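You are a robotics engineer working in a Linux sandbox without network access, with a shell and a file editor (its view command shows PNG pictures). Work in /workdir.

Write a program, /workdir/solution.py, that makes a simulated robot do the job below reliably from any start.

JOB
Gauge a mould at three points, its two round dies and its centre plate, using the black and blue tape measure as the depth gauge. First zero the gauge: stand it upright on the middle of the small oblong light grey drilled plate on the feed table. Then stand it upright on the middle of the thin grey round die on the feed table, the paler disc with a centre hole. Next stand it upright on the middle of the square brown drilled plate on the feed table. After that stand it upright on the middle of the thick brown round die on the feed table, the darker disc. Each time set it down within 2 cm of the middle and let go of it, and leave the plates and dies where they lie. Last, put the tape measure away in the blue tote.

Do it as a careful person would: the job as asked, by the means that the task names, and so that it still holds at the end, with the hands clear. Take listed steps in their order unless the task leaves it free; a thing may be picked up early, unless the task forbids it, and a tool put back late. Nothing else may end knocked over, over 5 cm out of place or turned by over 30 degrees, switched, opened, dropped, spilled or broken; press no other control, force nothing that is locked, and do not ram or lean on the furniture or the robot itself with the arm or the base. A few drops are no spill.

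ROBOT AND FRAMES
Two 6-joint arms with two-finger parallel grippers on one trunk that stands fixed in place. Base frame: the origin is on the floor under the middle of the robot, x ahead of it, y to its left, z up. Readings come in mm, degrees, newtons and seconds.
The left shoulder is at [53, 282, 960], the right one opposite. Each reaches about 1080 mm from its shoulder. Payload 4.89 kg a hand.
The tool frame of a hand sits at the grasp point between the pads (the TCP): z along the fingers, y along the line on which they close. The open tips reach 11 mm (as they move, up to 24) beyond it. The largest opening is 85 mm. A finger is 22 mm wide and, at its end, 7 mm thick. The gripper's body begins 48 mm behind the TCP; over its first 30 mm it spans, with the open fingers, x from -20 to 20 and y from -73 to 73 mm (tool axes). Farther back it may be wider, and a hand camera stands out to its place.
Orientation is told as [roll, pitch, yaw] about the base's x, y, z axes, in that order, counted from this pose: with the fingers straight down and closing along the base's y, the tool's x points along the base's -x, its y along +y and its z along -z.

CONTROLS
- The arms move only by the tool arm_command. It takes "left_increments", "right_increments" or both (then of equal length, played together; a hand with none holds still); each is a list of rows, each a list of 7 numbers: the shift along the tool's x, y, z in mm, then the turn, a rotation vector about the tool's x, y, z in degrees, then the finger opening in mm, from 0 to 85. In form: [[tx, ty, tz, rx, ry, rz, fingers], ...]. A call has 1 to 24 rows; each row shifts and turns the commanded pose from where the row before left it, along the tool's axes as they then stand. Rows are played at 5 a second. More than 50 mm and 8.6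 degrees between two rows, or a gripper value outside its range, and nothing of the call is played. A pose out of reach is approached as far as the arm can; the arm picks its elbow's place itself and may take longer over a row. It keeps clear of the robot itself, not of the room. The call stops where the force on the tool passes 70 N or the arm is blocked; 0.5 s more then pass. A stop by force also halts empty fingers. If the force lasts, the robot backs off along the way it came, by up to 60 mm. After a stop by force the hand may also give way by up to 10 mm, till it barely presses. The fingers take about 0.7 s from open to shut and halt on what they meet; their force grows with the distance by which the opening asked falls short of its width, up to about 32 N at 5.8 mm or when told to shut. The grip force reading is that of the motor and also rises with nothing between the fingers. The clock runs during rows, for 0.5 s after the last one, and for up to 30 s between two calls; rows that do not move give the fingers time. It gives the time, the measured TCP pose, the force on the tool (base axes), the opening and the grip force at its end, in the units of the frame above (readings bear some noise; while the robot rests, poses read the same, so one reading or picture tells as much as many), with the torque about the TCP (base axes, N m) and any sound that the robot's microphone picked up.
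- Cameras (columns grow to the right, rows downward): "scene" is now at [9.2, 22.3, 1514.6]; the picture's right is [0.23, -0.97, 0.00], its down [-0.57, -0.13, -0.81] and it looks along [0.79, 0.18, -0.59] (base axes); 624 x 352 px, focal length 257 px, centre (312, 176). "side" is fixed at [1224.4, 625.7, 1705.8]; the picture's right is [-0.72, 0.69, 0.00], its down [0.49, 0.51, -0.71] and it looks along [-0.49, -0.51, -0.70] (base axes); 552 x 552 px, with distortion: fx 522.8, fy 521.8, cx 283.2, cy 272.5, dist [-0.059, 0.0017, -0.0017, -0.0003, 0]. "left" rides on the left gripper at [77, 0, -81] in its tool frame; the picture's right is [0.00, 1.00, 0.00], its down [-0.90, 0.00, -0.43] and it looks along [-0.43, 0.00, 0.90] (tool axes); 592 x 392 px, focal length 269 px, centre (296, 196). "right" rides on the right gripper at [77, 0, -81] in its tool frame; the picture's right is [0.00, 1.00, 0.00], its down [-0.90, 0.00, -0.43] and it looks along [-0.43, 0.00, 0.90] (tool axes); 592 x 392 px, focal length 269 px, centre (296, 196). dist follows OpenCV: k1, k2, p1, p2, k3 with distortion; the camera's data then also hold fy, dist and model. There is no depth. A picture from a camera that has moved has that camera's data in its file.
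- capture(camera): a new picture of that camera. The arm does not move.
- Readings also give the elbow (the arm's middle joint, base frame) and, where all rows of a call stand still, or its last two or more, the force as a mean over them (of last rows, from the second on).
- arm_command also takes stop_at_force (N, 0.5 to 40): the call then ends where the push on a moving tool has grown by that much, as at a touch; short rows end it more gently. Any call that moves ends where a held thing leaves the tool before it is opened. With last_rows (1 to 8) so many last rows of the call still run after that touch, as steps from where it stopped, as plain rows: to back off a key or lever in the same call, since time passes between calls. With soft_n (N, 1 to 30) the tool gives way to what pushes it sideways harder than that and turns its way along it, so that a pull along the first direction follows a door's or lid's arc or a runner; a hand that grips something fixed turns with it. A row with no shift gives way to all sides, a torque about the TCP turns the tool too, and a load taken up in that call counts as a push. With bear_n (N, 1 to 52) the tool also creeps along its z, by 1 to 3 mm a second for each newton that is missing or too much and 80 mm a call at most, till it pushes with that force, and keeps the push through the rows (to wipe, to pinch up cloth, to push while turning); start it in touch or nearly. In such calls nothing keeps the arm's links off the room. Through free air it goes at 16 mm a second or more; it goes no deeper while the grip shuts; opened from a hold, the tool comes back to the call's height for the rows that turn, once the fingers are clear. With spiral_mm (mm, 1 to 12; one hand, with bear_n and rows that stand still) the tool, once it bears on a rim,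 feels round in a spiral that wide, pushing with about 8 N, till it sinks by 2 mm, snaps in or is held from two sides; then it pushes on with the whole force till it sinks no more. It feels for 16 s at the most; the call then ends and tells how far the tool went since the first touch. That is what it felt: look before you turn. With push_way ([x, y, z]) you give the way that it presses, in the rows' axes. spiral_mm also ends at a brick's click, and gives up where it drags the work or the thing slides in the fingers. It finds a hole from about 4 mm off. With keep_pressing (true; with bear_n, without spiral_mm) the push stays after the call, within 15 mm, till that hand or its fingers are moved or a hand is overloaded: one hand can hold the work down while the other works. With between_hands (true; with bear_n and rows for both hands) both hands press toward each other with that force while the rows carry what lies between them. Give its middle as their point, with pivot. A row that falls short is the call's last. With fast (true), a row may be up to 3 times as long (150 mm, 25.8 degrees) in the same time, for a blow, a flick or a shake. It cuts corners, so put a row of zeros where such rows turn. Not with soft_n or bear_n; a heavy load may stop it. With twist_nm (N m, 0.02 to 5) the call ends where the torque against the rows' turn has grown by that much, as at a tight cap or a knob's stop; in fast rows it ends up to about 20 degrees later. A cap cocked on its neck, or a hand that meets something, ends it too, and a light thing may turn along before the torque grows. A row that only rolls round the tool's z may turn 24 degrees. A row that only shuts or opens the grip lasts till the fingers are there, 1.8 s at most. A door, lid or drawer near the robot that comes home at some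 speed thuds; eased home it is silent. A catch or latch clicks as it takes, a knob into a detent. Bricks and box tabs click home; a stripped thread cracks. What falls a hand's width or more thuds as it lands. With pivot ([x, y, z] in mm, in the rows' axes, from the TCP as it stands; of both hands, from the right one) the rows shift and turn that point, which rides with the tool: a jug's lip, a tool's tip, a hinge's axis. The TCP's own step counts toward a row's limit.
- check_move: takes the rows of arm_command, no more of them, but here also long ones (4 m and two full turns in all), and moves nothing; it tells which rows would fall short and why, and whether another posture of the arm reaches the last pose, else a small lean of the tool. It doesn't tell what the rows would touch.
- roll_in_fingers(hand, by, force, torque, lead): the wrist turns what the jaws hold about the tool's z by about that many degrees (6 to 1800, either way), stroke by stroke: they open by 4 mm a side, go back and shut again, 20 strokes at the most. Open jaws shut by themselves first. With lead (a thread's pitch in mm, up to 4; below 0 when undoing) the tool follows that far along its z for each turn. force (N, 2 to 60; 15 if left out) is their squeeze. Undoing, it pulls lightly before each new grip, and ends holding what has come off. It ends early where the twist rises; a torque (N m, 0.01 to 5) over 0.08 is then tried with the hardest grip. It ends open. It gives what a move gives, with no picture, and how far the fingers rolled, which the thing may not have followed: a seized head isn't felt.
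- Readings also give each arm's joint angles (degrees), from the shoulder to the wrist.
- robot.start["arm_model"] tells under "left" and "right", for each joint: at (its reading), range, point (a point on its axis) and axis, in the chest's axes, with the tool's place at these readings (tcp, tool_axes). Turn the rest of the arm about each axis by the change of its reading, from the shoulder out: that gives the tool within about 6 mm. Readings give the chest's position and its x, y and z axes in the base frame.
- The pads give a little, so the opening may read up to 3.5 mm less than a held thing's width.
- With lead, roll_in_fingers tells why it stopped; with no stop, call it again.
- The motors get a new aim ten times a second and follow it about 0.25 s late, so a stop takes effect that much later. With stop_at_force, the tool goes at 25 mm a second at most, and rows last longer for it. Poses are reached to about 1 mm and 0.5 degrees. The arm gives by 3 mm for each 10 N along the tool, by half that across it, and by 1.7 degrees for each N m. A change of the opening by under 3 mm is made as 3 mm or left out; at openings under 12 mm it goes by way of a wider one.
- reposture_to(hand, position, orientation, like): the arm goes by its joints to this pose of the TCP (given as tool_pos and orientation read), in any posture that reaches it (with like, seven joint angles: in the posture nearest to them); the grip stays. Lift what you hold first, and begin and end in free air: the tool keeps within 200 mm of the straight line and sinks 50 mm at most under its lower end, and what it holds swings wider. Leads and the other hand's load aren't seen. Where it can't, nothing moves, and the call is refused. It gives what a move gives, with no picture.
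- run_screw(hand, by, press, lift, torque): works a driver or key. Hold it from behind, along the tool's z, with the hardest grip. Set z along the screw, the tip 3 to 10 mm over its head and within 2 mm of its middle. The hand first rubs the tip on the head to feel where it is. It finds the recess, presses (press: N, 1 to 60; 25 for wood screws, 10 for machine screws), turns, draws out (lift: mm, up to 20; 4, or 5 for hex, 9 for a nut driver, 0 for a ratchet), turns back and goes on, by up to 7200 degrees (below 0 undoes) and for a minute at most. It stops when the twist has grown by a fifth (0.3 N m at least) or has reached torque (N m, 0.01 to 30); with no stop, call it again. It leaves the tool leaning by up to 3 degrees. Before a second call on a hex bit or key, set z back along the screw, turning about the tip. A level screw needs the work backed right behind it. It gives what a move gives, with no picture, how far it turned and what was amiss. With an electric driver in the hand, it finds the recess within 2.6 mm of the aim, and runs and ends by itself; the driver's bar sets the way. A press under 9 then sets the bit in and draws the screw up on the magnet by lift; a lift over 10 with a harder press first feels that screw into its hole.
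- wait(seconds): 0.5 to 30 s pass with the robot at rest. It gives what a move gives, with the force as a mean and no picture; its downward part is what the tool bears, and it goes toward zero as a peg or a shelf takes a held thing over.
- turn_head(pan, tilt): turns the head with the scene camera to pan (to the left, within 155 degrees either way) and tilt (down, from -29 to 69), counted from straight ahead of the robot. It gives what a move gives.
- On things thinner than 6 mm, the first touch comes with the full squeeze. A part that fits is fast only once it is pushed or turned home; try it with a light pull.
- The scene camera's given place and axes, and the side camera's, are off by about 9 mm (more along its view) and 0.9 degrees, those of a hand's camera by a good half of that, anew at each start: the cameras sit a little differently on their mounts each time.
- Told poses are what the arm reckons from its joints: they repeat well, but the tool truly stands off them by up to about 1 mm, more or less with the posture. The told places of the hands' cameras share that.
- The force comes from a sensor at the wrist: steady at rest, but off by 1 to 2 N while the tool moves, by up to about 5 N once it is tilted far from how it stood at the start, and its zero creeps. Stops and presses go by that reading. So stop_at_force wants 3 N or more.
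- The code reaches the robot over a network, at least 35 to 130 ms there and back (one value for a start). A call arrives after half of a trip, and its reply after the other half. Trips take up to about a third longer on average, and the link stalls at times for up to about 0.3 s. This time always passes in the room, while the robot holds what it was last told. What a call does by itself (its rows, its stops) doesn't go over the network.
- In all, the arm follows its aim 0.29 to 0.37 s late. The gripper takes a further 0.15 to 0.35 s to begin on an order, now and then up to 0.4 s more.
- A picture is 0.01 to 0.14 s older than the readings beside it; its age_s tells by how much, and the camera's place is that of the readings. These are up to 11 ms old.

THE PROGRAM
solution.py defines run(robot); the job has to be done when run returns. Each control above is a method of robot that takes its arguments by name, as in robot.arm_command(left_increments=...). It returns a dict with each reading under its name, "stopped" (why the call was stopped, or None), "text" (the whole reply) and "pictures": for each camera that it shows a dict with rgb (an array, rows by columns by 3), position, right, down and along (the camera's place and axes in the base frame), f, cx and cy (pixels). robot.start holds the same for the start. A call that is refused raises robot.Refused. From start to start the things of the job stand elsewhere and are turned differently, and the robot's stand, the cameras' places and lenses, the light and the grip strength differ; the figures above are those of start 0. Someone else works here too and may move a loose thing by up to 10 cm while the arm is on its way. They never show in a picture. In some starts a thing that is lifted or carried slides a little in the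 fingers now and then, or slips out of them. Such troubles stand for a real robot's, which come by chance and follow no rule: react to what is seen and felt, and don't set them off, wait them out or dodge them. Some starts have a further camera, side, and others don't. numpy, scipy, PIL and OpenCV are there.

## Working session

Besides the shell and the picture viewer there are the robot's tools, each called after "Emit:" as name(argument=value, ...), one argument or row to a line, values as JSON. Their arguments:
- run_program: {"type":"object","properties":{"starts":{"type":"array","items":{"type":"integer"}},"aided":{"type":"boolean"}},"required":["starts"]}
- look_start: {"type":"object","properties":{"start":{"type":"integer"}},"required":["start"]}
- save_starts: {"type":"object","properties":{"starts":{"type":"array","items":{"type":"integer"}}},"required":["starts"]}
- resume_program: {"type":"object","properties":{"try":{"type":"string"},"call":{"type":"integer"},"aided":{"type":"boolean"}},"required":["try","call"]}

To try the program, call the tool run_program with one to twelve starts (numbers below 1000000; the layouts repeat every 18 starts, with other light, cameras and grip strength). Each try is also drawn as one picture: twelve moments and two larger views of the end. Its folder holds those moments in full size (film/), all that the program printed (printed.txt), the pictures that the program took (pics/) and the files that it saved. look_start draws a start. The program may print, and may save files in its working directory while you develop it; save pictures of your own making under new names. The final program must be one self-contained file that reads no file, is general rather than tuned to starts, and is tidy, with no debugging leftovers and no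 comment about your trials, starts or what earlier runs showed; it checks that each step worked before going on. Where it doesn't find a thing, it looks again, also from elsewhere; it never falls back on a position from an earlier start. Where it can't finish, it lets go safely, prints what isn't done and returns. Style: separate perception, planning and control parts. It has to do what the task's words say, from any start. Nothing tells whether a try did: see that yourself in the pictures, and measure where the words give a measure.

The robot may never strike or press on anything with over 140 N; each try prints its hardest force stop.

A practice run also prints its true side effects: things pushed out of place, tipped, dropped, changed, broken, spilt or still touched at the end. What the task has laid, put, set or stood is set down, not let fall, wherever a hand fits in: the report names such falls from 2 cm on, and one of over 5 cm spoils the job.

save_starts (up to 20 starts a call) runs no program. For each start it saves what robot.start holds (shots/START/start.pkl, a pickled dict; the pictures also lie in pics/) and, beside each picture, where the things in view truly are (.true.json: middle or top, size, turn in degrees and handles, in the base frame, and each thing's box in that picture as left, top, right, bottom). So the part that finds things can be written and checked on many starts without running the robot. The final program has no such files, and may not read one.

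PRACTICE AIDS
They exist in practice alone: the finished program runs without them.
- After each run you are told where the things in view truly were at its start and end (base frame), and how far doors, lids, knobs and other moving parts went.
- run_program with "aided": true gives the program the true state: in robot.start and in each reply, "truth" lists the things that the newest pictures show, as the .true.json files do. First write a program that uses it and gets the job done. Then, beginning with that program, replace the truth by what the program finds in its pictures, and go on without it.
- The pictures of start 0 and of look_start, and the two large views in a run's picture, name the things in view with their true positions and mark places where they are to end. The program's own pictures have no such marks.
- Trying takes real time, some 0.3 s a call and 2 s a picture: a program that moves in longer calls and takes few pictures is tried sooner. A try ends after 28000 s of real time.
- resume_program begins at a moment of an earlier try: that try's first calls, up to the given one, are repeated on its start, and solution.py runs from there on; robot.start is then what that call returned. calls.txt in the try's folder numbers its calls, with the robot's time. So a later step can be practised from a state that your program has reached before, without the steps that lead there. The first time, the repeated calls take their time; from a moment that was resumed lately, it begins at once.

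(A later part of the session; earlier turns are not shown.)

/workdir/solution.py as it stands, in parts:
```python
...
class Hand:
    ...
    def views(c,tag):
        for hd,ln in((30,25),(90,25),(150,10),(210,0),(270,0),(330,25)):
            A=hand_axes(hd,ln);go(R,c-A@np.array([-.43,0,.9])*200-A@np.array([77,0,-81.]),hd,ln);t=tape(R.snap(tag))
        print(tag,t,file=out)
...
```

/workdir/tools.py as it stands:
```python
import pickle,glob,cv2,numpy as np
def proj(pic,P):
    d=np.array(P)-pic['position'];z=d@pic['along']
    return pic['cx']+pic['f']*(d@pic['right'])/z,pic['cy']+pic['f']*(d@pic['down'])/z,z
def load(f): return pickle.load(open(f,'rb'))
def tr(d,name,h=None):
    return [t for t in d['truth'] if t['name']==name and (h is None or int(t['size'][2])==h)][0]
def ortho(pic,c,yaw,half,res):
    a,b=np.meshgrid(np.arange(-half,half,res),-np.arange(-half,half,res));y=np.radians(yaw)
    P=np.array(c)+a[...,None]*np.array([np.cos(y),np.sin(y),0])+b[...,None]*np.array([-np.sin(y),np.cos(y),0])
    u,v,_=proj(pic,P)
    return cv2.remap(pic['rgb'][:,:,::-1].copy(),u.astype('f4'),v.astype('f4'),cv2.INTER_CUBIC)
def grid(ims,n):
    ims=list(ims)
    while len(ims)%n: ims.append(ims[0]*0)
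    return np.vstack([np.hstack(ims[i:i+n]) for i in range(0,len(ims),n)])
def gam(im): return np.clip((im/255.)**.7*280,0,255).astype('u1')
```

View /workdir/viz/a.png

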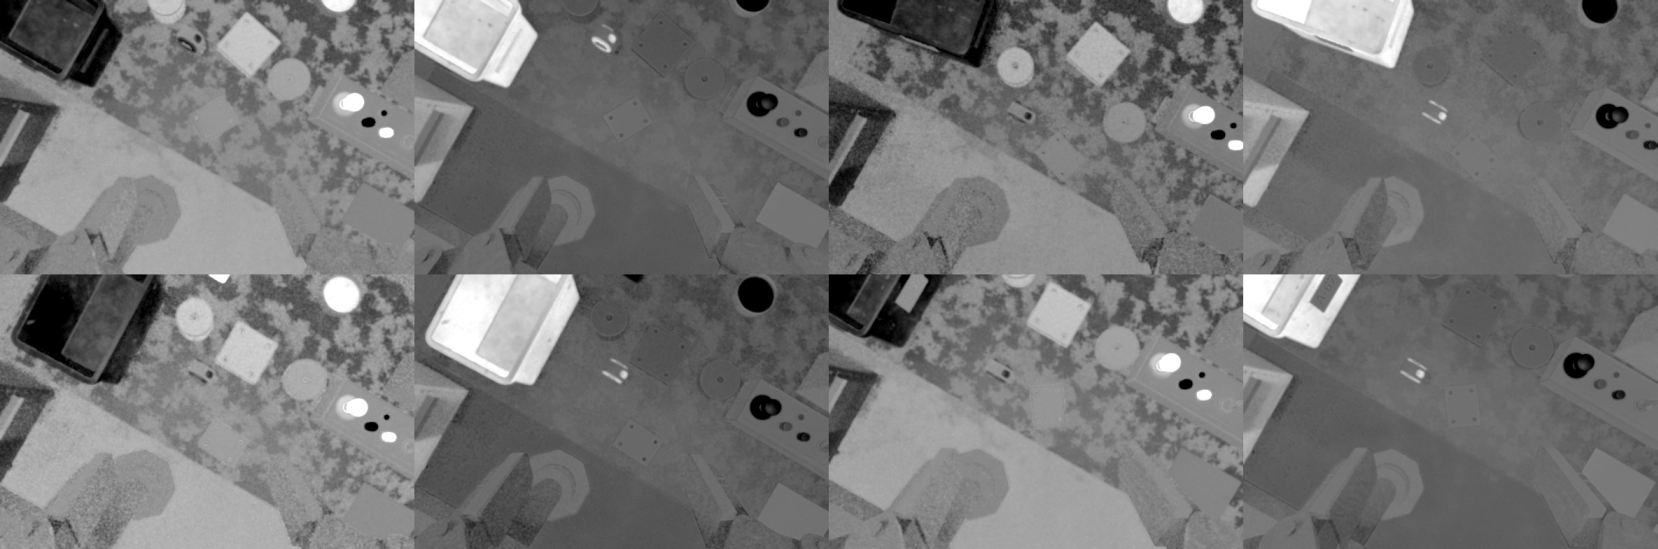

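```bash
mkdir -p /workdir/src; cd /workdir/src; cat > a_models.py <<'E'
"""Gauge a mould with a tape measure: stand it on four parts in turn, then put it in the tote.

The file has five parts: shapes, perception, planning, control and the job itself.
Lengths are in mm, angles in degrees, places in the robot's base frame.
"""
from collections import namedtuple
from dataclasses import dataclass

import cv2
import numpy as np
from scipy.optimize import least_squares
from scipy.spatial.transform import Rotation

# ======================================================================================
# Shapes: the things of the job and the robot's hand
# ======================================================================================

UP = np.array([0.0, 0.0, 1.0])
SIDES = ("right", "left")
BENCH_HEIGHT = 780.0  # first guess at the table top; the cameras measure it


def level(angle):
    """The level unit vector(s) at this angle from the base's x."""
    angle = np.radians(angle)
    return np.stack([np.cos(angle), np.sin(angle), np.zeros_like(angle)], -1)


def about_z(angle):
    ahead = level(angle)
    return np.column_stack([ahead, np.cross(UP, ahead), UP])


def bearing(vector):
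    return np.degrees(np.arctan2(vector[..., 1], vector[..., 0]))


def wrap(angle, period=360.0):
    return (angle + period / 2) % period - period / 2


def ring(count):
    return level(np.arange(count) * 360.0 / count)[:, :2]


def box_corners(xs, ys, zs):
    return np.array([(x, y, z) for x in xs for y in ys for z in zs], float)


def grid(*ranges):
    return np.stack(np.meshgrid(*ranges, indexing="ij"), -1).reshape(-1, len(ranges))


@dataclass(frozen=True)
class Kind:
    """A thing whose top is a rounded rectangle (or a circle), maybe with holes."""
    name: str
    half: tuple      # half length and half width
    corner: float    # corner radius
    height: float
    holes: tuple     # (x, y, radius) of each hole
    period: float    # the turn after which it looks the same; 0 for a disc
    tint: tuple      # weights on log red, green, blue that set it off from the table
    redness: tuple   # range of log(red / green) of its top, over the table's
    blueness: tuple  # range of its top's blueness, over the table's

    def outline(self):
        """Points along its edges and holes, their normals, and which lie on a hole."""
        inner = np.array(self.half) - self.corner
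        points, normals = [], []
        for normal in ring(4 * max(1, round(self.corner / 4.5))) @ about_z(1.0)[:2, :2]:
            points.append(np.sign(normal) * inner + self.corner * normal)
            normals.append(normal)
        if self.corner < 6:
            points, normals = [], []
        for normal in ring(4).round():
            along = normal[::-1]
            length = abs(along @ inner)
            count = int(2 * length / max(7, length / 8))
            for step in np.linspace(-length, length, 2 * count + 1)[1::2]:
                points.append(normal * self.half + step * along)
                normals.append(normal)
        on_hole = [False] * len(points)
        for x, y, radius in self.holes:
            points.extend((x, y) + radius * ring(8))
            normals.extend(-ring(8))
            on_hole += [True] * 8
        return np.array(points), np.array(normals), np.array(on_hole)


def corner_holes(x, y, radius):
    return tuple((i * x, j * y, radius) for i in (-1, 1) for j in (-1, 1))


GREY, BROWN, BLUE = (1.0, 0.0, 0.0), (2.2, -1.2, 0.0), (-0.6, 0.0, 1.3)
ZERO_PLATE = Kind("light grey plate", (42, 54), 4, 18, corner_holes(27.3, 38, 5.7), 180,
                  GREY, (-0.08, 0.17), (-0.15, 0.25))
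THIN_DIE = Kind("thin grey die", (53, 53), 53, 27, ((0, 0, 8.3),), 0,
                GREY, (0.0, 0.155), (-0.2, 0.15))
CENTRE_PLATE = Kind("square brown plate", (61.5, 61.5), 4, 19, corner_holes(40.3, 43.3, 5.5), 180,
                    BROWN, (0.09, 0.35), (-0.25, 0.1))
THICK_DIE = Kind("thick brown die", (47.5, 47.5), 47.5, 39, ((0, 0, 8),), 0,
                 BROWN, (0.12, 0.35), (-0.25, 0.1))
TOTE = Kind("blue tote", (149, 99), 18, 120, (), 180, BLUE, (-0.9, -0.05), (0.35, 2.0))
GAUGE_POINTS = (ZERO_PLATE, THIN_DIE, CENTRE_PLATE, THICK_DIE)
KINDS = GAUGE_POINTS + (TOTE,)
TOTE_FLOOR, TOTE_WALL, TOTE_TAPER = 4.0, 14.0, 14.0


@dataclass
class Thing:
    """A plate, a die or the tote, as it lies on the table."""
    kind: Kind
    centre: np.ndarray  # x, y
    yaw: float

    def to_world(self, points, z):
        flat = points @ about_z(self.yaw)[:2, :2].T + self.centre
        return np.column_stack([flat, np.full(len(flat), z)])

    def outside(self, points):
        """How far points lie outside its outline, seen from above (below 0 inside)."""
        local = np.abs((points[..., :2] - self.centre) @ about_z(self.yaw)[:2, :2])
        over = local - (np.array(self.kind.half) - self.kind.corner)
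        return (np.linalg.norm(np.maximum(over, 0), axis=-1)
                + np.minimum(over.max(-1), 0) - self.kind.corner)

    def hull(self, table):
        rim, normals, on_hole = self.kind.outline()
        rim, normals = rim[~on_hole], normals[~on_hole]
        foot = rim - normals * (TOTE_WALL + TOTE_TAPER - 4) * (self.kind is TOTE)
        return np.vstack([self.to_world(rim, table + self.kind.height), self.to_world(foot, table)])


# The tape measure in its own frame: x towards the hook, y through the case, z up.
TAPE_HALF = np.array([36.0, 16.0, 33.5])
TAPE_CORNERS = box_corners(*[(-h, h) for h in TAPE_HALF])


def tape_parts(disc=(-2.0, 0.0, 26.0, 18.3), case=(33.5, 31.0, 15.0), button=(49.0, 33.0, 9.0, 7.5, 3.5)):
    """Convex pieces of the tape measure, as point sets."""
    def extrude(profile, ys):
        return np.array([(x, y, z) for x, z in profile for y in ys])

    hub = np.array(disc[:2])
    arch = hub + ring(24)[:13] * case[:2]
    profile = np.vstack([arch, (-36, -33.5), (34, -33.5)])
    out, along = level(button[0])[:2], level(button[0] + 90)[:2]
    dome = [(*(hub + out * (button[1] + rise * button[4] - 2) + along * u * size * button[2]), v * size * button[3])
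            for rise, size in ((0, 1.0), (0.8, 0.8), (1.4, 0.35)) for u, v in ring(10)]
    return {
        "case": extrude(profile, (-case[2], case[2])),
        "front": extrude(hub + disc[2] * ring(24), (-disc[3], -case[2])),
        "back": extrude(hub + disc[2] * ring(24), (disc[3], case[2])),
        "label": extrude(hub + box_corners((-19.5, 19.5), (-11.7, 11.7), (0,))[:, :2], (-disc[3],)),
        "clip": extrude(hub + box_corners((-11, 11), (-20, 25), (0,))[:, :2], (disc[3] + 1, disc[3] + 2)),
        "button": np.array(dome)[:, [0, 2, 1]],
        "button way": np.array([out[0], 0, out[1]]),
    }


TAPE_PARTS = tape_parts()


@dataclass
class Tape:
    """The tape measure's pose: its middle, and its own axes as columns."""
    centre: np.ndarray
    axes: np.ndarray

    def to_world(self, points):
        return points @ self.axes.T + self.centre

    def moved(self, change):
        """Shifted by change[:3] and turned about its middle by change[3:]."""
        turn = Rotation.from_rotvec(change[3:], degrees=True).as_matrix()
        return Tape(self.centre + change[:3], turn @ self.axes)

    @property
    def tilt(self):
        return np.degrees(np.arccos(np.clip(self.axes[2, 2], -1, 1)))

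    @property
    def bottom(self):
        return self.centre[2] - np.abs(self.axes[2]) @ TAPE_HALF


def tip_reach(opening):
    """How far the finger tips stand beyond the TCP at this opening."""
    return np.sqrt(57.0 ** 2 - (opening / 2 - 5) ** 2) - 32.5


def finger_hull(opening):
    """Corner points of one finger with its linkage, in the tool frame."""
    tip, inner = tip_reach(opening), opening / 2
    return np.vstack([box_corners((-11, 11), (inner, inner + 9), (tip, tip - 38)),
                      box_corners((-15, 15), (inner, inner + 32), (tip - 45,)),
                      box_corners((-20, 20), (min(inner, 22), 74), (-70,))])
E
cat > b_view.py <<'E'


# ======================================================================================
# Perception
# ======================================================================================

def corrected(position, axes, mount):
    """A camera's told place and axes, corrected by how it sits on its mount."""
    turn = Rotation.from_rotvec(mount[3:], degrees=True).as_matrix()
    return position + axes @ mount[:3], axes @ turn


def fill_hull(image, pixels, value):
    hull = cv2.convexHull(np.clip(pixels * 16, -1e6, 1e6).round().astype(np.int32))
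    cv2.fillConvexPoly(image, hull, value, shift=4)


def grow(mask, pixels):
    size = 2 * int(pixels) + 1
    return cv2.dilate(mask, cv2.getStructuringElement(cv2.MORPH_ELLIPSE, (size, size)))


def sample(image, pixels, border=0.0):
    flat = pixels.reshape(-1, pixels.shape[-2], 2).astype(np.float32)
    values = cv2.remap(image, flat, None, cv2.INTER_LINEAR, borderValue=border)
    return values.reshape(pixels.shape[:-1])


class View:
    """One picture of a hand's camera, with its geometry and colour maps."""

    def __init__(self, picture, side, mount, tcp, tool_axes, opening):
        self.side, self.mount = side, mount
        self.told_position = np.array(picture["position"], float)
        told_axes = np.column_stack([picture[key] for key in ("right", "down", "along")])
        self.told_axes = Rotation.from_matrix(told_axes).as_matrix()
        self.focal = picture["f"]
        self.middle = np.array([picture["cx"], picture["cy"]]) - 0.5
        self.refresh()

        rgb = np.asarray(picture["rgb"], np.float32)
        self.logs = np.log(cv2.GaussianBlur(rgb, (0, 0), 0.6) + 8)
        self.hand = np.zeros(rgb.shape[:2], np.uint8)
        for mirror in (1, -1):
            finger = (finger_hull(opening) * (1, mirror, 1)) @ tool_axes.T + tcp
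            fill_hull(self.hand, self.project(finger), 1)
        self.hand = grow(self.hand, 12)

        red, green, blue = self.logs.transpose(2, 0, 1)
        redness, blueness = red - green, blue - (red + green) / 2
        dull = (np.abs(blueness + 0.1) < 0.25) & (green < np.log(100)) & (self.hand == 0)
        dull |= self.hand > 0 if dull.mean() < 0.1 else False
        self.redness = redness - np.clip(np.median(redness[dull]), -0.04, 0.05)
        self.blueness = blueness - np.median(blueness[dull])
        self.blue = np.clip((self.blueness - 0.15) / 0.25, 0, 1).astype(np.float32)

    def refresh(self):
        self.position, self.axes = corrected(self.told_position, self.told_axes, self.mount)

    def depth(self, points):
        return (points - self.position) @ self.axes[:, 2]

    def project(self, points):
        local = (points - self.position) @ self.axes
        return local[..., :2] / np.maximum(local[..., 2:], 5) * self.focal + self.middle

    def sight_lines(self, pixels):
        """Directions through pixels, in the camera's own axes."""
        flat = (np.asarray(pixels, float) - self.middle) / self.focal
        return np.concatenate([flat, np.ones_like(flat[..., :1])], -1)

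    def on_plane(self, pixels, z):
        rays = self.sight_lines(pixels) @ self.axes.T
        return self.position + rays * ((z - self.position[2]) / np.minimum(rays[..., 2:], -0.2))

    def silhouette(self, points, margin=0):
        """Mask of the convex hull of points, grown by margin mm."""
        mask = np.zeros_like(self.hand)
        depth = self.depth(points)
        if (depth > 30).sum() < 3:
            return mask
        fill_hull(mask, self.project(points[depth > 30]), 1)
        return grow(mask, min(margin * self.focal / max(depth.mean(), 30), 30) + 0.5) if margin else mask


# ---- plates, dies and the tote: found by their outlines ------------------------------

Sighting = namedtuple("Sighting", "thing view pixels points normals match seen")


def outline_candidates(view, kind, top, shade, clear, window, count=4, cell=3.0):
    """Slide the outline over a top view of the picture; return the best places."""
    points, normals, on_hole = kind.outline()
    pad = int(np.hypot(*kind.half) / cell) + 2
    low, high = window
    size = ((high - low) / cell).astype(int) + 1
    xs, ys = (low[i] + cell * np.arange(-pad, size[i] + pad) for i in (0, 1))
    pixels = view.project(grid(xs, ys, [top]).reshape(len(xs), len(ys), 3))
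    flat = cv2.GaussianBlur(sample(shade, pixels), (0, 0), 0.7)
    visible = cv2.erode((sample(clear, pixels) > 0.99).astype(np.float32), np.ones((5, 5)))
    slope = np.stack(np.gradient(flat), -1)
    steepness = np.linalg.norm(slope, axis=-1) + 1e-6
    strength = np.clip((steepness - 0.025) / 0.07, 0, 1) * visible
    answers = [cv2.dilate((strength * np.maximum(-slope @ way / steepness, 0) ** 4).astype(np.float32),
                          np.ones((2, 2))) - 0.45 * visible for way in ring(24)]
    weights = np.where(on_hole, 0.8, 1.0)
    best, best_yaw = np.full(size, -np.inf), np.zeros(size)
    for yaw in np.arange(0, kind.period or 1, 3 if kind is TOTE else 6):
        offsets = (points @ about_z(yaw)[:2, :2].T / cell).round().astype(int) + pad
        ways = ((bearing(normals) + yaw) / 15).round().astype(int) % 24
        score = np.zeros(size, np.float32)
        for (i, j), way, weight in zip(offsets, ways, weights):
            score += weight * answers[way][i:i + size[0], j:j + size[1]]
        best_yaw[score > best] = yaw
        best = np.maximum(best, score)
    found = []
    for _ in range(count):
        i, j = np.unravel_index(best.argmax(), best.shape)
        if best[i, j] < 0.03 * weights.sum():
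            break
        found.append(Thing(kind, low + cell * np.array([i - 0.5, j - 0.5]), best_yaw[i, j]))
        best[max(i - 8, 0):i + 9, max(j - 8, 0):j + 9] = -np.inf
    return found


def trace_outline(view, thing, top, shade, clear):
    """Pull a roughly placed outline onto the picture's edges."""
    kind = thing.kind
    points, normals, on_hole = kind.outline()
    pixel = view.depth(np.append(thing.centre, top)) / view.focal
    slack = 1.2 * pixel + (2.5 if kind is TOTE else 0.7)
    for reach in (7.0, 5.0, 3.5):
        steps = np.arange(-reach - 2 * pixel, reach + 2.1 * pixel, pixel / 2)
        world = thing.to_world(points, top)
        ways = normals @ about_z(thing.yaw)[:, :2].T
        pixels = view.project(world[:, None] + steps[:, None] * ways[:, None])
        visible = sample(clear, pixels).min(1) > 0.99
        profile = sample(shade, pixels)
        drop = np.maximum(profile[:, :-6] - profile[:, 6:], 0)
        places = steps[3:-3]
        peak = places[(drop * np.exp(-0.3 * (places / reach) ** 2)).argmax(1)]
        near = drop ** 3 * (np.abs(places - peak[:, None]) <= 1.1 * pixel) + 1e-12
        offset = (near * places).sum(1) / near.sum(1)
        sharp = visible & (drop.max(1) > 0.12)
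        if sharp.sum() < 8:
            return None
        lever = (points[:, 0] * normals[:, 1] - points[:, 1] * normals[:, 0]) * np.pi / 180
        slopes = np.column_stack([ways[:, :2], lever * bool(kind.period)])
        change, miss = np.zeros(3), np.zeros(len(points))
        for _ in range(6):
            weighted = slopes * (sharp / (1 + (miss / slack) ** 2) ** 2)[:, None]
            change = np.linalg.solve(weighted.T @ slopes + 0.02 * np.eye(3), weighted.T @ offset)
            miss = offset - slopes @ change
        thing = Thing(kind, thing.centre + change[:2], thing.yaw + change[2])
    good = sharp & (np.abs(miss) < slack)
    firm = np.linalg.eigvalsh(normals[good].T @ normals[good])[0] > 2
    holes_agree = (visible & on_hole).sum() < 6 or good[visible & on_hole].mean() > 0.45
    if not (firm and holes_agree):
        return None
    edges = view.project(world + offset[:, None] * ways)
    return Sighting(thing, view, edges[good], points[good], normals[good],
                    good.sum() / visible.sum(), good.mean())


def has_its_colour(view, thing, top, clear):
    points, normals, on_hole = thing.kind.outline()
    pixels = view.project(thing.to_world((points - 6 * normals)[~on_hole], top))[None]
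    visible = sample(clear, pixels) > 0.99
    if visible.sum() < 4:
        return False
    return all(low < np.median(sample(colour, pixels)[visible]) < high for colour, (low, high)
               in ((view.redness, thing.kind.redness), (view.blueness, thing.kind.blueness)))


def find_thing(view, kind, table, covered, last=None):
    """The best sighting of this kind in a view, or None. Looks first where it last lay."""
    top = table + kind.height
    shade = view.logs @ np.array(kind.tint, np.float32)
    clear = ((view.hand == 0) & (covered == 0)).astype(np.float32)

    def best_of(guesses, match, seen):
        traced = [trace_outline(view, guess, top, shade, clear) for guess in guesses]
        traced = [s for s in traced if s and s.match > match and s.seen > seen
                  and has_its_colour(view, s.thing, top, clear)]
        return max(traced, key=lambda s: s.match + s.seen, default=None)

    if last is None:
        rows, columns = clear.shape
        corners = view.on_plane([(0, 0), (columns, 0), (0, rows), (columns, rows)], top)[:, :2]
        window = (np.maximum(corners.min(0), (250, -700)), np.minimum(corners.max(0), (1200, 700)))
        if (window[0] >= window[1]).any():
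            return None
        return best_of(outline_candidates(view, kind, top, shade, clear, window), 0.7, 0.5)
    if not view.silhouette(last.hull(table), 60).any():
        return None
    window = (last.centre - 130, last.centre + 130)
    return (best_of([last], 0.75, 0.2)
            or best_of(outline_candidates(view, kind, top, shade, clear, window), 0.7, 0.3))


def calibrate(records, mounts, table):
    """Refine the cameras' mounts (in place) and the table's height from all sightings.

    records holds, for each thing and each place it has lain in, the list of its sightings.
    """
    sightings = [(i, s) for i, record in enumerate(records) for s in record]

    def column(value):
        return np.concatenate([np.repeat([value(i, s)], len(s.points), 0) for i, s in sightings])

    owner = column(lambda i, s: i)
    hand = column(lambda i, s: SIDES.index(s.view.side))
    position = column(lambda i, s: s.view.told_position)
    axes = column(lambda i, s: s.view.told_axes)
    height = column(lambda i, s: s.thing.kind.height)
    weight = column(lambda i, s: 0.15 if s.thing.kind is TOTE else 0.5)
    lines = np.vstack([s.view.sight_lines(s.pixels) for _, s in sightings])
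    points = np.vstack([s.points for _, s in sightings]) @ (1, 1j)
    normals = np.vstack([s.normals for _, s in sightings]) @ (1, 1j)
    places = np.array([(*record[0].thing.centre, record[0].thing.yaw) for record in records])
    # A thing may have been matched half a turn round from one sighting to the next.
    flip = column(lambda i, s: np.sign(np.cos(np.radians(s.thing.yaw - places[i, 2]))))
    prior = np.concatenate([np.zeros(12), [BENCH_HEIGHT], places.ravel()])
    spread = np.concatenate([np.tile([3, 3, 3, 0.4, 0.4, 0.4], 2), [4], np.full(places.size, 100)])

    def misses(values):
        mount, place = values[:12].reshape(2, 6), values[13:].reshape(-1, 3)[owner]
        turns = Rotation.from_rotvec(mount[:, 3:], degrees=True).as_matrix()
        rays = np.einsum("nij,nj->ni", axes, np.einsum("nij,nj->ni", turns[hand], lines))
        eyes = position + np.einsum("nij,nj->ni", axes, mount[hand, :3])
        hits = eyes + rays * ((values[12] + height - eyes[:, 2]) / rays[:, 2])[:, None]
        local = ((hits[:, :2] - place[:, :2]) @ (1, 1j)) * np.exp(-1j * np.radians(place[:, 2]))
        off = ((local * flip - points) * normals.conj()).real * weight
        return np.concatenate([off / (1 + off ** 2) ** 0.25, (values - prior) / spread])

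    start = np.concatenate([*(mounts[side] for side in SIDES), [table], places.ravel()])
    values = least_squares(misses, start, method="lm", xtol=1e-5, ftol=1e-4).x
    for side, mount in zip(SIDES, values[:12].reshape(2, 6)):
        mounts[side][:] = mount
    things = [Thing(record[0].thing.kind, place[:2], place[2])
              for record, place in zip(records, values[13:].reshape(-1, 3))]
    return values[12], things
E
cd /workdir; cat > t1.py <<'E'
import sys,time
from tools import *
exec(open('src/a_models.py').read()+open('src/b_view.py').read())
NAMES={ZERO_PLATE:('drilled plate',18),THIN_DIE:('round die',27),CENTRE_PLATE:('drilled plate',19),THICK_DIE:('round die',39),TOTE:('dispatch tote',120)}
def ttape(t):
    return Tape(np.array(t['centre'])+[0,0,.4],about_z(t['yaw']))
def process(run,verbose=True):
    fs=sorted(glob.glob(run+'/snap*'),key=lambda f:(('right' in f.split('/')[-1]) and 1 or (0 if 'survey' in f else 2),f))
    mounts={s:np.zeros(6) for s in SIDES};table=780;rec={};last={};T={};errs=[];miss=[];views=[];tt=0
    for f in fs:
        d=load(f);side=f.split('/')[-1].split('_')[1]
        for t in d['truth']:
            if 'size' in t:T[t['name'],int(t['size'][2])]=t
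        v=View(d['pic'],side,mounts[side],d['p'],d['R'],d['width']);views.append((v,d,f))
        cov=v.silhouette(ttape(T['tape measure',67]).to_world(TAPE_CORNERS),3) if ('tape measure',67) in T else v.hand*0
        t0=time.time()
        for k in KINDS:
            s=find_thing(v,k,table,cov,last.get(k))
            t=T.get(NAMES[k])
            if s:
                e=s.thing.centre-t['centre'][:2];errs.append((np.hypot(*e),k.name,f[-20:],round(s.match,2),round(s.seen,2)))
                if np.hypot(*e)<25: rec.setdefault(k,[]).append(s);last[k]=s.thing
            elif t:
                px=v.project(Thing(k,np.array(t['centre'][:2]),t['yaw']).to_world(k.outline()[0],780+k.height))
                vis=(sample(((v.hand==0)&(cov==0)).astype('f4'),px[None])>.99).mean()
                if vis>.45: miss.append((k.name,f[-20:],round(vis,2)))
        if rec:
            table,th=calibrate(list(rec.values()),mounts,table)
            for t in th:last[t.kind]=t
        tt+=time.time()-t0
    for v,_,_ in views:v.refresh()
    if verbose:
        print(run,'n',len(errs),'med %.1f'%np.median([e[0] for e in errs]),'table %.1f'%table,{s:m.round(1).tolist() for s,m in mounts.items()},'t/view %.2f'%(tt/len(fs)))
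        print('  final',[(last[k].centre-T[NAMES[k]]['centre'][:2]).round(1).tolist() for k in last])
        print('  worst',[(round(float(e[0]),1),*map(str,e[1:])) for e in sorted(errs)[-2:]]);print('  miss',[(a,b,float(c)) for a,b,c in miss[:4]],len(miss))
    return views,table,last
if __name__=='__main__':
    for r in sys.argv[1:]: process(r)
E
python3 t1.py runs/003_start[0-8]
```

```text
runs/003_start0 n 64 med 1.1 table 778.8 {'right': [-0.6, -2.6, -2.4, -0.7, -0.2, 0.1], 'left': [3.7, -2.7, -0.6, -0.0, -0.3, -0.2]} t/view 0.24
  final [[0.3, -0.0], [0.5, -0.1], [-1.0, -1.2], [0.2, -0.4], [0.3, 0.0]]
  worst [(5.7, 'square brown plate', 'ap_left_002_pre4.pkl', '1.0', '0.33'), (11.0, 'blue tote', 'right_001_survey.pkl', '1.0', '0.3')]
  miss [('thick brown die', 'ap_left_002_pre4.pkl', 0.69)] 1
runs/003_start1 n 60 med 0.9 table 779.0 {'right': [2.3, -1.8, -0.5, -0.3, -0.2, 0.6], 'left': [-1.7, -0.4, 4.7, 0.2, -0.1, -0.2]} t/view 0.39
  final [[-0.9, -0.2], [-2.1, -4.5], [-0.8, -1.0], [-0.5, -0.4], [-0.5, -0.5]]
  worst [(7.2, 'light grey plate', '_left_001_survey.pkl', '1.0', '1.0'), (10.8, 'blue tote', 'right_001_survey.pkl', '1.0', '0.39')]
  miss [('thick brown die', '_left_001_survey.pkl', 0.5)] 1
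runs/003_start2 n 85 med 0.8 table 778.5 {'right': [-4.5, 2.9, -7.2, 0.1, -0.6, 0.1], 'left': [-3.8, -0.1, 7.8, 0.2, 0.0, -0.3]} t/view 0.29
  final [[-0.4, -0.5], [-0.1, -0.5], [0.1, -0.7], [-0.4, -0.6], [-0.2, -0.4]]
  worst [(11.3, 'thick brown die', 'right_001_survey.pkl', '1.0', '1.0'), (19.5, 'blue tote', 'right_001_survey.pkl', '0.96', '0.57')]
  miss [] 0
runs/003_start3 n 67 med 0.7 table 778.0 {'right': [-3.7, -2.2, 2.7, -0.0, 0.0, -0.1], 'left': [-2.6, -3.1, -1.2, 0.6, -0.3, -0.5]} t/view 0.37
  final [[-0.3, -0.3], [0.0, -0.2], [-1.2, -1.3], [-0.2, -0.4], [-0.1, -0.5]]
  worst [(13.9, 'thick brown die', '_left_001_survey.pkl', '0.88', '0.88'), (14.3, 'light grey plate', '_left_001_survey.pkl', '1.0', '1.0')]
  miss [] 0
runs/003_start4 n 67 med 0.8 table 781.3 {'right': [-6.2, -2.8, 0.3, 0.1, 0.1, -0.2], 'left': [-4.0, 1.4, 3.5, -0.3, -0.3, 0.0]} t/view 0.29
  final [[-0.4, 0.3], [-0.3, 0.6], [-0.3, -1.8], [-0.5, 0.3], [-0.3, 0.5]]
  worst [(11.6, 'thick brown die', '_left_001_survey.pkl', '1.0', '0.58'), (16.4, 'light grey plate', '_left_001_survey.pkl', '1.0', '0.51')]
  miss [] 0
runs/003_start5 n 66 med 1.9 table 785.9 {'right': [4.2, -0.1, 3.1, -0.1, 1.1, -0.2], 'left': [1.3, -2.8, 0.4, 0.3, 0.0, 0.1]} t/view 0.31
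  final [[-2.1, -0.1], [-1.9, -0.9], [-1.9, -0.4], [-1.9, 0.1], [-1.9, 0.1]]
  worst [(14.9, 'light grey plate', 'right_001_survey.pkl', '1.0', '1.0'), (15.5, 'blue tote', 'right_001_survey.pkl', '0.79', '0.48')]
  miss [('thick brown die', '_left_001_survey.pkl', 0.65)] 1
runs/003_start6 n 78 med 0.9 table 778.9 {'right': [3.2, -4.1, 1.5, -0.2, -0.0, 0.1], 'left': [-1.6, -4.0, -1.9, -0.0, 0.1, -0.2]} t/view 0.26
  final [[0.2, -0.3], [0.2, -0.5], [0.5, -0.4], [0.4, -2.7], [0.1, -1.0]]
  worst [(6.9, 'square brown plate', '_left_001_survey.pkl', '1.0', '0.54'), (7.1, 'blue tote', 'right_001_survey.pkl', '1.0', '0.4')]
  miss [] 0
runs/003_start7 n 37 med 1.0 table 781.2 {'right': [-1.8, 2.9, 12.6, -0.4, -0.0, 0.3], 'left': [3.4, -0.3, -1.0, 0.1, 0.6, -0.2]} t/view 0.22
  final [[-0.5, 0.1], [-1.7, -5.3], [-0.3, 0.3], [-0.6, 0.2]]
  worst [(15.2, 'square brown plate', 'right_001_survey.pkl', '1.0', '1.0'), (15.5, 'thin grey die', 'right_001_survey.pkl', '1.0', '1.0')]
  miss [] 0
runs/003_start8 n 61 med 1.0 table 778.5 {'right': [-0.5, -2.2, -3.1, 0.0, -0.3, -0.4], 'left': [-4.1, 3.5, -4.1, -0.4, 0.0, 0.1]} t/view 0.26
  final [[-0.1, -0.0], [0.9, 0.6], [0.1, -0.3], [0.0, -0.2], [-0.0, 0.1]]
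  worst [(7.9, 'thick brown die', 'right_001_survey.pkl', '1.0', '0.75'), (44.2, 'blue tote', 'right_001_survey.pkl', '0.71', '0.31')]
  miss [] 0
```

```bash
cd /workdir; cat > t.py <<'E'
from t1 import *
ims=[]
for run,kind in(('runs/003_start1',THIN_DIE),('runs/003_start7',THIN_DIE),('runs/003_start4',CENTRE_PLATE)):
    views,table,last=process(run,False);n=0;out=[]
    for v,d,f in views:
        try:t=tr(d,*NAMES[kind]);tp=tr(d,'tape measure')
        except IndexError: continue
        s=find_thing(v,kind,table,v.silhouette(ttape(tp).to_world(TAPE_CORNERS),3),last[kind])
        if s:
            e=s.thing.centre-t['centre'][:2];out.append(e.round(1).tolist())
            if n<5 and len(out)%2:
                pic=dict(rgb=d['pic']['rgb'],position=v.position,right=v.axes[:,0],down=v.axes[:,1],along=v.axes[:,2],f=v.focal,cx=v.middle[0],cy=v.middle[1])
                im=gam(ortho(pic,[*t['centre'][:2],table+kind.height],t['yaw'],75,.6))
                P=(v.on_plane(s.pixels,table+kind.height)-[*t['centre'][:2],0])@about_z(t['yaw'])
                for p in P: cv2.circle(im,(int(round((p[0]+75)/.6)),int(round((75-p[1])/.6))),1,(0,0,255),-1)
                cv2.drawMarker(im,(125,125),(0,255,0));ims.append(im);n+=1
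    while len(ims)%5: ims.append(ims[0]*0)
    print(out)
cv2.imwrite('viz/a.png',grid_(ims,5))
E
sed -i 's/^def grid(/def grid_(/' tools.py; python3 t.py
```

```text
[[-0.7, -0.6], [-0.3, -0.1], [-0.6, -1.3], [-0.5, -0.8], [-0.7, -0.2], [-1.1, -1.5], [-0.8, -1.6], [-0.7, -1.2], [-0.8, -1.3], [-0.8, -1.6], [-0.6, -1.8]]
[[-0.0, -0.0], [0.7, 2.1], [-0.0, 0.6], [-0.4, 0.8], [-0.2, -0.4], [-0.6, 0.2], [-0.8, -0.1], [-0.7, -0.4]]
[[-1.9, 1.1], [-0.4, 0.5], [-0.4, 0.4], [0.0, 0.5], [-0.2, 0.5], [-0.1, 0.2], [-0.7, 0.1], [-0.7, 0.1], [-0.4, 0.6], [-0.1, 0.3], [-0.4, 0.9], [-0.4, 0.7], [-0.4, 0.6], [-0.4, 0.6], [-0.1, 0.5], [-0.2, 0.4], [-0.2, 0.5], [-0.0, 0.7], [-0.4, 0.6], [-0.2, 0.4], [-0.0, 0.8], [-0.3, 0.5], [-0.7, 0.6], [-0.2, 0.7]]
```

View /workdir/viz/a.png

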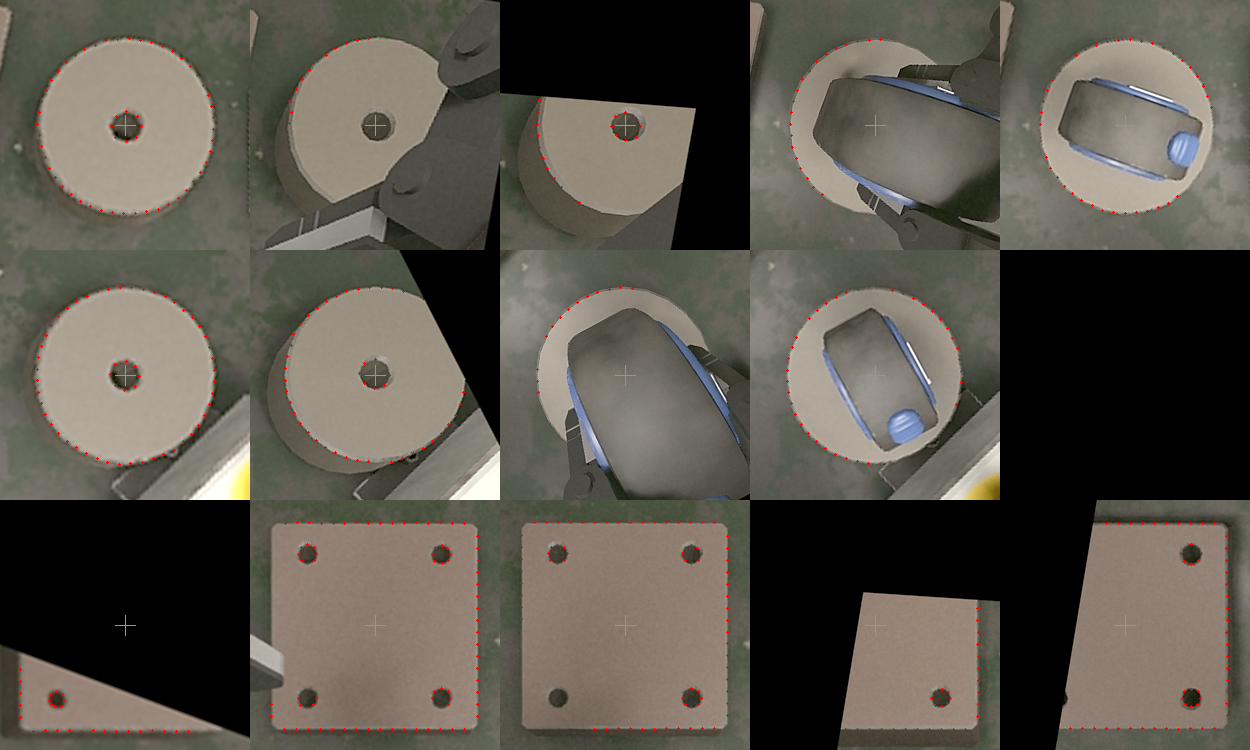

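```bash
cd /workdir; python3 - <<'E'
s=open('src/b_view.py').read()
a=s.index('    points = np.vstack([s.points for');b=s.index('    def misses(values)')
s=s[:a]+'''    points = np.vstack([s.points for _, s in sightings])
    normals = np.vstack([s.normals for _, s in sightings])
    places = np.ravel([record[-1].thing.centre for record in records])
    prior = np.concatenate([np.zeros(12), [BENCH_HEIGHT], places])
    spread = np.concatenate([np.tile([3, 3, 3, 0.4, 0.4, 0.4], 2), [2], np.full(places.size, 100)])

'''+s[b:]
s=s.replace("values[13:].reshape(-1, 3)[owner]","values[13:].reshape(-1, 2)[owner]")
a=s.index('        local = ((hits');b=s.index('        return np.concatenate([off /')
s=s[:a]+"        off = ((hits[:, :2] - place - points) * normals).sum(1) * weight\n"+s[b:]
s=s.replace("[table], places.ravel()])","[table], places])")
a=s.index('    things = [Thing(record[0]')
s=s[:a]+"    return values[12], values[13:].reshape(-1, 2)\n"
s=s.replace("return Sighting(thing, view, edges[good], points[good], normals[good],\n                    good.sum()","arms = thing.to_world(points, top)[:, :2] - thing.centre\n    return Sighting(thing, view, edges[good], arms[good], ways[good, :2],\n                    good.sum()")
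s=s.replace("        traced = [trace_outline","        if kind.period and kind.half[0] == kind.half[1]:\n            guesses += [Thing(kind, guess.centre, guess.yaw + 90) for guess in guesses]\n        traced = [trace_outline")
open('src/b_view.py','w').write(s)
s=open('t1.py').read()
s=s.replace("for t in th:last[t.kind]=t","for k,c in zip(rec,th):last[k]=Thing(k,c,last[k].yaw)").replace("open('src/b_view.py').read())","open('src/b_view.py').read()+open('src/c_tape.py').read())")
open('t1.py','w').write(s)
E
cat > src/c_tape.py <<'E'


# ---- the tape measure: found by drawing its blue parts and comparing ------------------

class Patch:
    """The part of a view round one place, at a fixed scale, to match the tape measure in."""
    SIZE, SCALE, FINE = 96, 1.4, 3  # cells a side, mm a cell, drawing cells to a cell

    def __init__(self, view, centre, backdrop):
        self.view = view
        self.zoom = max(view.depth(centre), 40) / view.focal / self.SCALE
        self.origin = view.project(centre) - (self.SIZE - 1) / 2 / self.zoom
        cells = np.arange(self.SIZE)
        pixels = grid(cells, cells)[:, ::-1].reshape(self.SIZE, self.SIZE, 2) / self.zoom + self.origin
        blue = cv2.GaussianBlur(view.blue, (0, 0), 0.5 / self.zoom) if self.zoom < 0.7 else view.blue
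        self.blue = sample(blue, pixels)
        self.backdrop = sample(backdrop[0], pixels)
        self.weight = sample(backdrop[1], pixels)
        self.haze = 0.7 * max(self.zoom, 1)

    def draw(self, tape):
        """How blue each cell would be with the tape measure in this pose."""
        size = self.SIZE * self.FINE
        canvas = np.zeros((size, size, 2), np.uint8)
        eye = (self.view.position - tape.centre) @ tape.axes
        face = TAPE_PARTS["case"][:, 1].max()
        way = TAPE_PARTS["button way"]
        in_front = {"front": eye[1] < -face, "back": eye[1] > face,
                    "button": eye @ way > TAPE_PARTS["button"].mean(0) @ way}
        order = [part for part, front in in_front.items() if not front] + ["case"]
        order += [part for part, front in in_front.items() if front]
        order += ["label"] * bool(eye[1] < -face - 3) + ["clip"] * bool(eye[1] > face + 3)
        for part in order:
            pixels = self.view.project(tape.to_world(TAPE_PARTS[part]))
            cells = ((pixels - self.origin) * self.zoom + 0.5) * self.FINE - 0.5
            fill_hull(canvas, cells, (255 * (part in in_front), 255))
        canvas = cv2.resize(canvas, (self.SIZE, self.SIZE), interpolation=cv2.INTER_AREA)
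        blue, cover = cv2.GaussianBlur(canvas.astype(np.float32) / 255, (0, 0), self.haze).transpose(2, 0, 1)
        return blue + (1 - cover) * self.backdrop

    def misses(self, tape, blur=0.0):
        miss = (self.draw(tape) - self.blue) * self.weight
        return (cv2.GaussianBlur(miss, (0, 0), blur) if blur else miss).ravel()


def tape_match(patches, tape):
    """1 where the drawn tape measure explains the pictures fully, 0 or less where not at all."""
    miss = unexplained = drawn = 0.0
    for patch in patches:
        expected = patch.draw(tape)
        miss += (((expected - patch.blue) * patch.weight) ** 2).sum()
        unexplained += (((patch.backdrop - patch.blue) * patch.weight) ** 2).sum()
        drawn += (((patch.backdrop - expected) * patch.weight) ** 2).sum()
    return 1 - miss / (unexplained + drawn + 5)


SLIDING = np.eye(6)[[0, 1, 5]]  # the ways in which it can move while it rests on a level top
ANY_WAY = np.eye(6)


def fit_tape(patches, tape, freedom, blurs=(3.0, 1.5, 0.0)):
    """Refine a pose by damped Gauss-Newton steps, from blurred to sharp."""
    steps = freedom * (1, 1, 1, 2.5, 2.5, 2.5)

    def misses(pose, blur):
        return np.concatenate([patch.misses(pose, blur) for patch in patches])

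    for blur in blurs:
        miss = misses(tape, blur)
        for _ in range(5):
            slopes = np.column_stack([misses(tape.moved(step), blur) - miss for step in steps])
            normal = slopes.T @ slopes
            normal += (0.003 * np.trace(normal) / len(steps) + 1e-6) * np.eye(len(steps))
            change = np.clip(-np.linalg.solve(normal, slopes.T @ miss), -6, 6)
            tries = [tape.moved(gain * change @ steps) for gain in (1.0, 2.0)]
            better, new_miss = min(((t, misses(t, blur)) for t in tries), key=lambda p: p[1] @ p[1])
            gain = 1 - (new_miss @ new_miss) / (miss @ miss + 1e-9)
            if gain > 0:
                tape, miss = better, new_miss
            if gain < 0.01:
                break
    return tape


def resting_axes():
    """The tape measure's axes when it rests on each of its six sides, upright first."""
    turns = [(0, 0, 0), (90, 0, 0), (-90, 0, 0), (0, 90, 0), (0, -90, 0), (180, 0, 0)]
    return Rotation.from_rotvec(turns, degrees=True).as_matrix()


def squared_up(axes):
    """The nearest axes with one of them plumb, and by how many degrees they differ."""
    axis = np.abs(axes[2]).argmax()
    plumb = axes[:, axis] * np.sign(axes[2, axis])
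    turn = Rotation.align_vectors([UP], [plumb])[0]
    return turn.as_matrix() @ axes, np.degrees(turn.magnitude())


def tape_guesses(patches, centre, count=8):
    """Poses near centre that roughly explain the patches: each side down, at each turn."""
    scored = []
    for rest in resting_axes():
        best = []
        for yaw in np.arange(0, 360, 20.0):
            tape = Tape(centre, about_z(yaw) @ rest)
            patch = patches[0]
            drawn = cv2.GaussianBlur((patch.draw(tape) - patch.backdrop) * patch.weight, (0, 0), 1.5)
            seen = cv2.GaussianBlur((patch.blue - patch.backdrop) * patch.weight, (0, 0), 1.5)
            misses = cv2.matchTemplate(np.pad(seen, 20), drawn, cv2.TM_SQDIFF)
            shift = (np.array(cv2.minMaxLoc(misses)[2]) - 20) / patch.zoom
            place = patch.view.on_plane(patch.view.project(centre) + shift, centre[2])
            tape = Tape(place, tape.axes)
            best.append((sum((p.misses(tape, 2.0) ** 2).sum() for p in patches), len(best), tape))
        scored += sorted(best)[:3]
    return [tape for _, _, tape in sorted(scored, key=lambda item: item[0])[:count]]


def odd_spots(view, backdrop, z):
    """Places at height z where a view shows blue, or lacks it, as a tape measure would make it."""
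    odd = (np.abs(view.blue - backdrop[0]) * backdrop[1] > 0.5).astype(np.uint8)
    pixel = max(view.position[2] - z, 60) / view.focal
    count, labels = cv2.connectedComponents(grow(odd, min(15 / pixel, 30)))
    spots = []
    for label in range(1, count):
        rows, columns = np.nonzero((labels == label) & (odd > 0))
        places = view.on_plane(np.column_stack([columns, rows]), z)
        area = len(rows) * (view.depth(places.mean(0)) / view.focal) ** 2
        if 80 < area < 7000 and np.ptp(places, axis=0).max() < 150:
            spots.append((area, (places.min(0) + places.max(0)) / 2))
    return [place for _, place in sorted(spots, key=lambda spot: -spot[0])]
E
cat > t2.py <<'E'
from t1 import *
import t1
from scipy.optimize import minimize
def backdrop(v,tote,table):
    w=(v.hand==0).astype('f4');b=np.zeros_like(w)
    if tote is not None:
        m=v.silhouette(tote.hull(table));b=m.astype('f4');w*=grow(m,4)==1-grow(1-m,4)
    return b,w
data=[]
for run in ['runs/002_start0','runs/005_start0']+[f'runs/003_start{i}' for i in (2,3,5,8)]:
    views,table,last=process(run,False)
    for v,d,f in views:
        tag=f.split('_',4)[-1]
        if not any(k in tag for k in('tape_','lying','erected','pre','low0','low2')):continue
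        t=tr(d,'tape measure');A=about_z(t['yaw'])
        if 'lyingB' in tag: A=A@resting_axes()[1]
        elif 'lying' in tag: A=A@resting_axes()[2]
        tp=Tape(np.array(t['centre'])+[0,0,table-780+.3],A)
        data.append((Patch(v,tp.centre,backdrop(v,last.get(TOTE),table)),tp,f))
pickle.dump([(p,t,f) for p,t,f in data],open('tapedata.pkl','wb'))
print(len(data),np.percentile([tape_match([p],t) for p,t,f in data],[0,10,50,90]))
sel=data[:29]+data[29::2]
def setp(x): t1.TAPE_PARTS.update(tape_parts(tuple(x[:4]),tuple(x[4:7]),tuple(x[7:])))
def res(x):
    setp(x);return np.concatenate([p.misses(t,1.0)[::2] for p,t,f in sel])
x=np.array([-2,0,26,18.3,33.5,31,15,49,33,9,7.5,3.5])
for it in range(8):
    r=res(x);J=np.column_stack([(res(x+.6*e)-res(x-.6*e))/1.2 for e in np.eye(12)])
    x=x-np.linalg.solve(J.T@J+3*np.eye(12),J.T@r)
print(x.round(1).tolist(),r@r);setp(x)
print(np.percentile([tape_match([p],t) for p,t,f in data],[0,10,50,90]))
ims=[]
for p,t,f in data[::7][:14]:
    ims.append(cv2.resize((np.dstack([p.blue,p.draw(t),p.draw(t)])*p.weight[...,None]*255).astype('u1'),None,fx=2,fy=2))
cv2.imwrite('viz/a.png',grid_(ims,7))
E
python3 t1.py runs/003_start[157] | grep -E 'final|table'; python3 t2.py
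```

```text
runs/003_start1 n 60 med 1.0 table 778.9 {'right': [2.4, -1.7, -0.5, -0.3, -0.2, 0.6], 'left': [-1.6, -0.3, 4.8, 0.2, -0.1, -0.2]} t/view 0.19
  final [[-0.8, -0.3], [-2.2, -4.5], [-0.7, -1.0], [-0.4, -0.4], [-0.4, -0.5]]
runs/003_start5 n 66 med 1.7 table 783.4 {'right': [4.4, -0.1, 5.5, -0.1, 1.1, -0.2], 'left': [1.6, -3.2, 1.9, 0.2, -0.1, 0.1]} t/view 0.18
  final [[-1.9, -0.3], [-1.6, -1.2], [-1.7, -0.6], [-1.7, -0.1], [-1.7, -0.0]]
runs/003_start7 n 37 med 1.0 table 780.8 {'right': [-1.8, 2.8, 13.0, -0.4, -0.0, 0.3], 'left': [3.2, -0.3, -0.5, 0.2, 0.6, -0.0]} t/view 0.20
  final [[-0.5, 0.0], [-1.0, -5.4], [-0.3, 0.3], [-0.7, 0.3]]
59 [0.43657678 0.55172656 0.79826379 0.89045501]
[-1.3, 1.8, 26.7, 18.8, 36.6, 32.1, 15.1, 47.7, 36.5, 11.4, 9.1, 4.0] 484.61932
[0.65250283 0.73367651 0.96416968 0.97933316]
```

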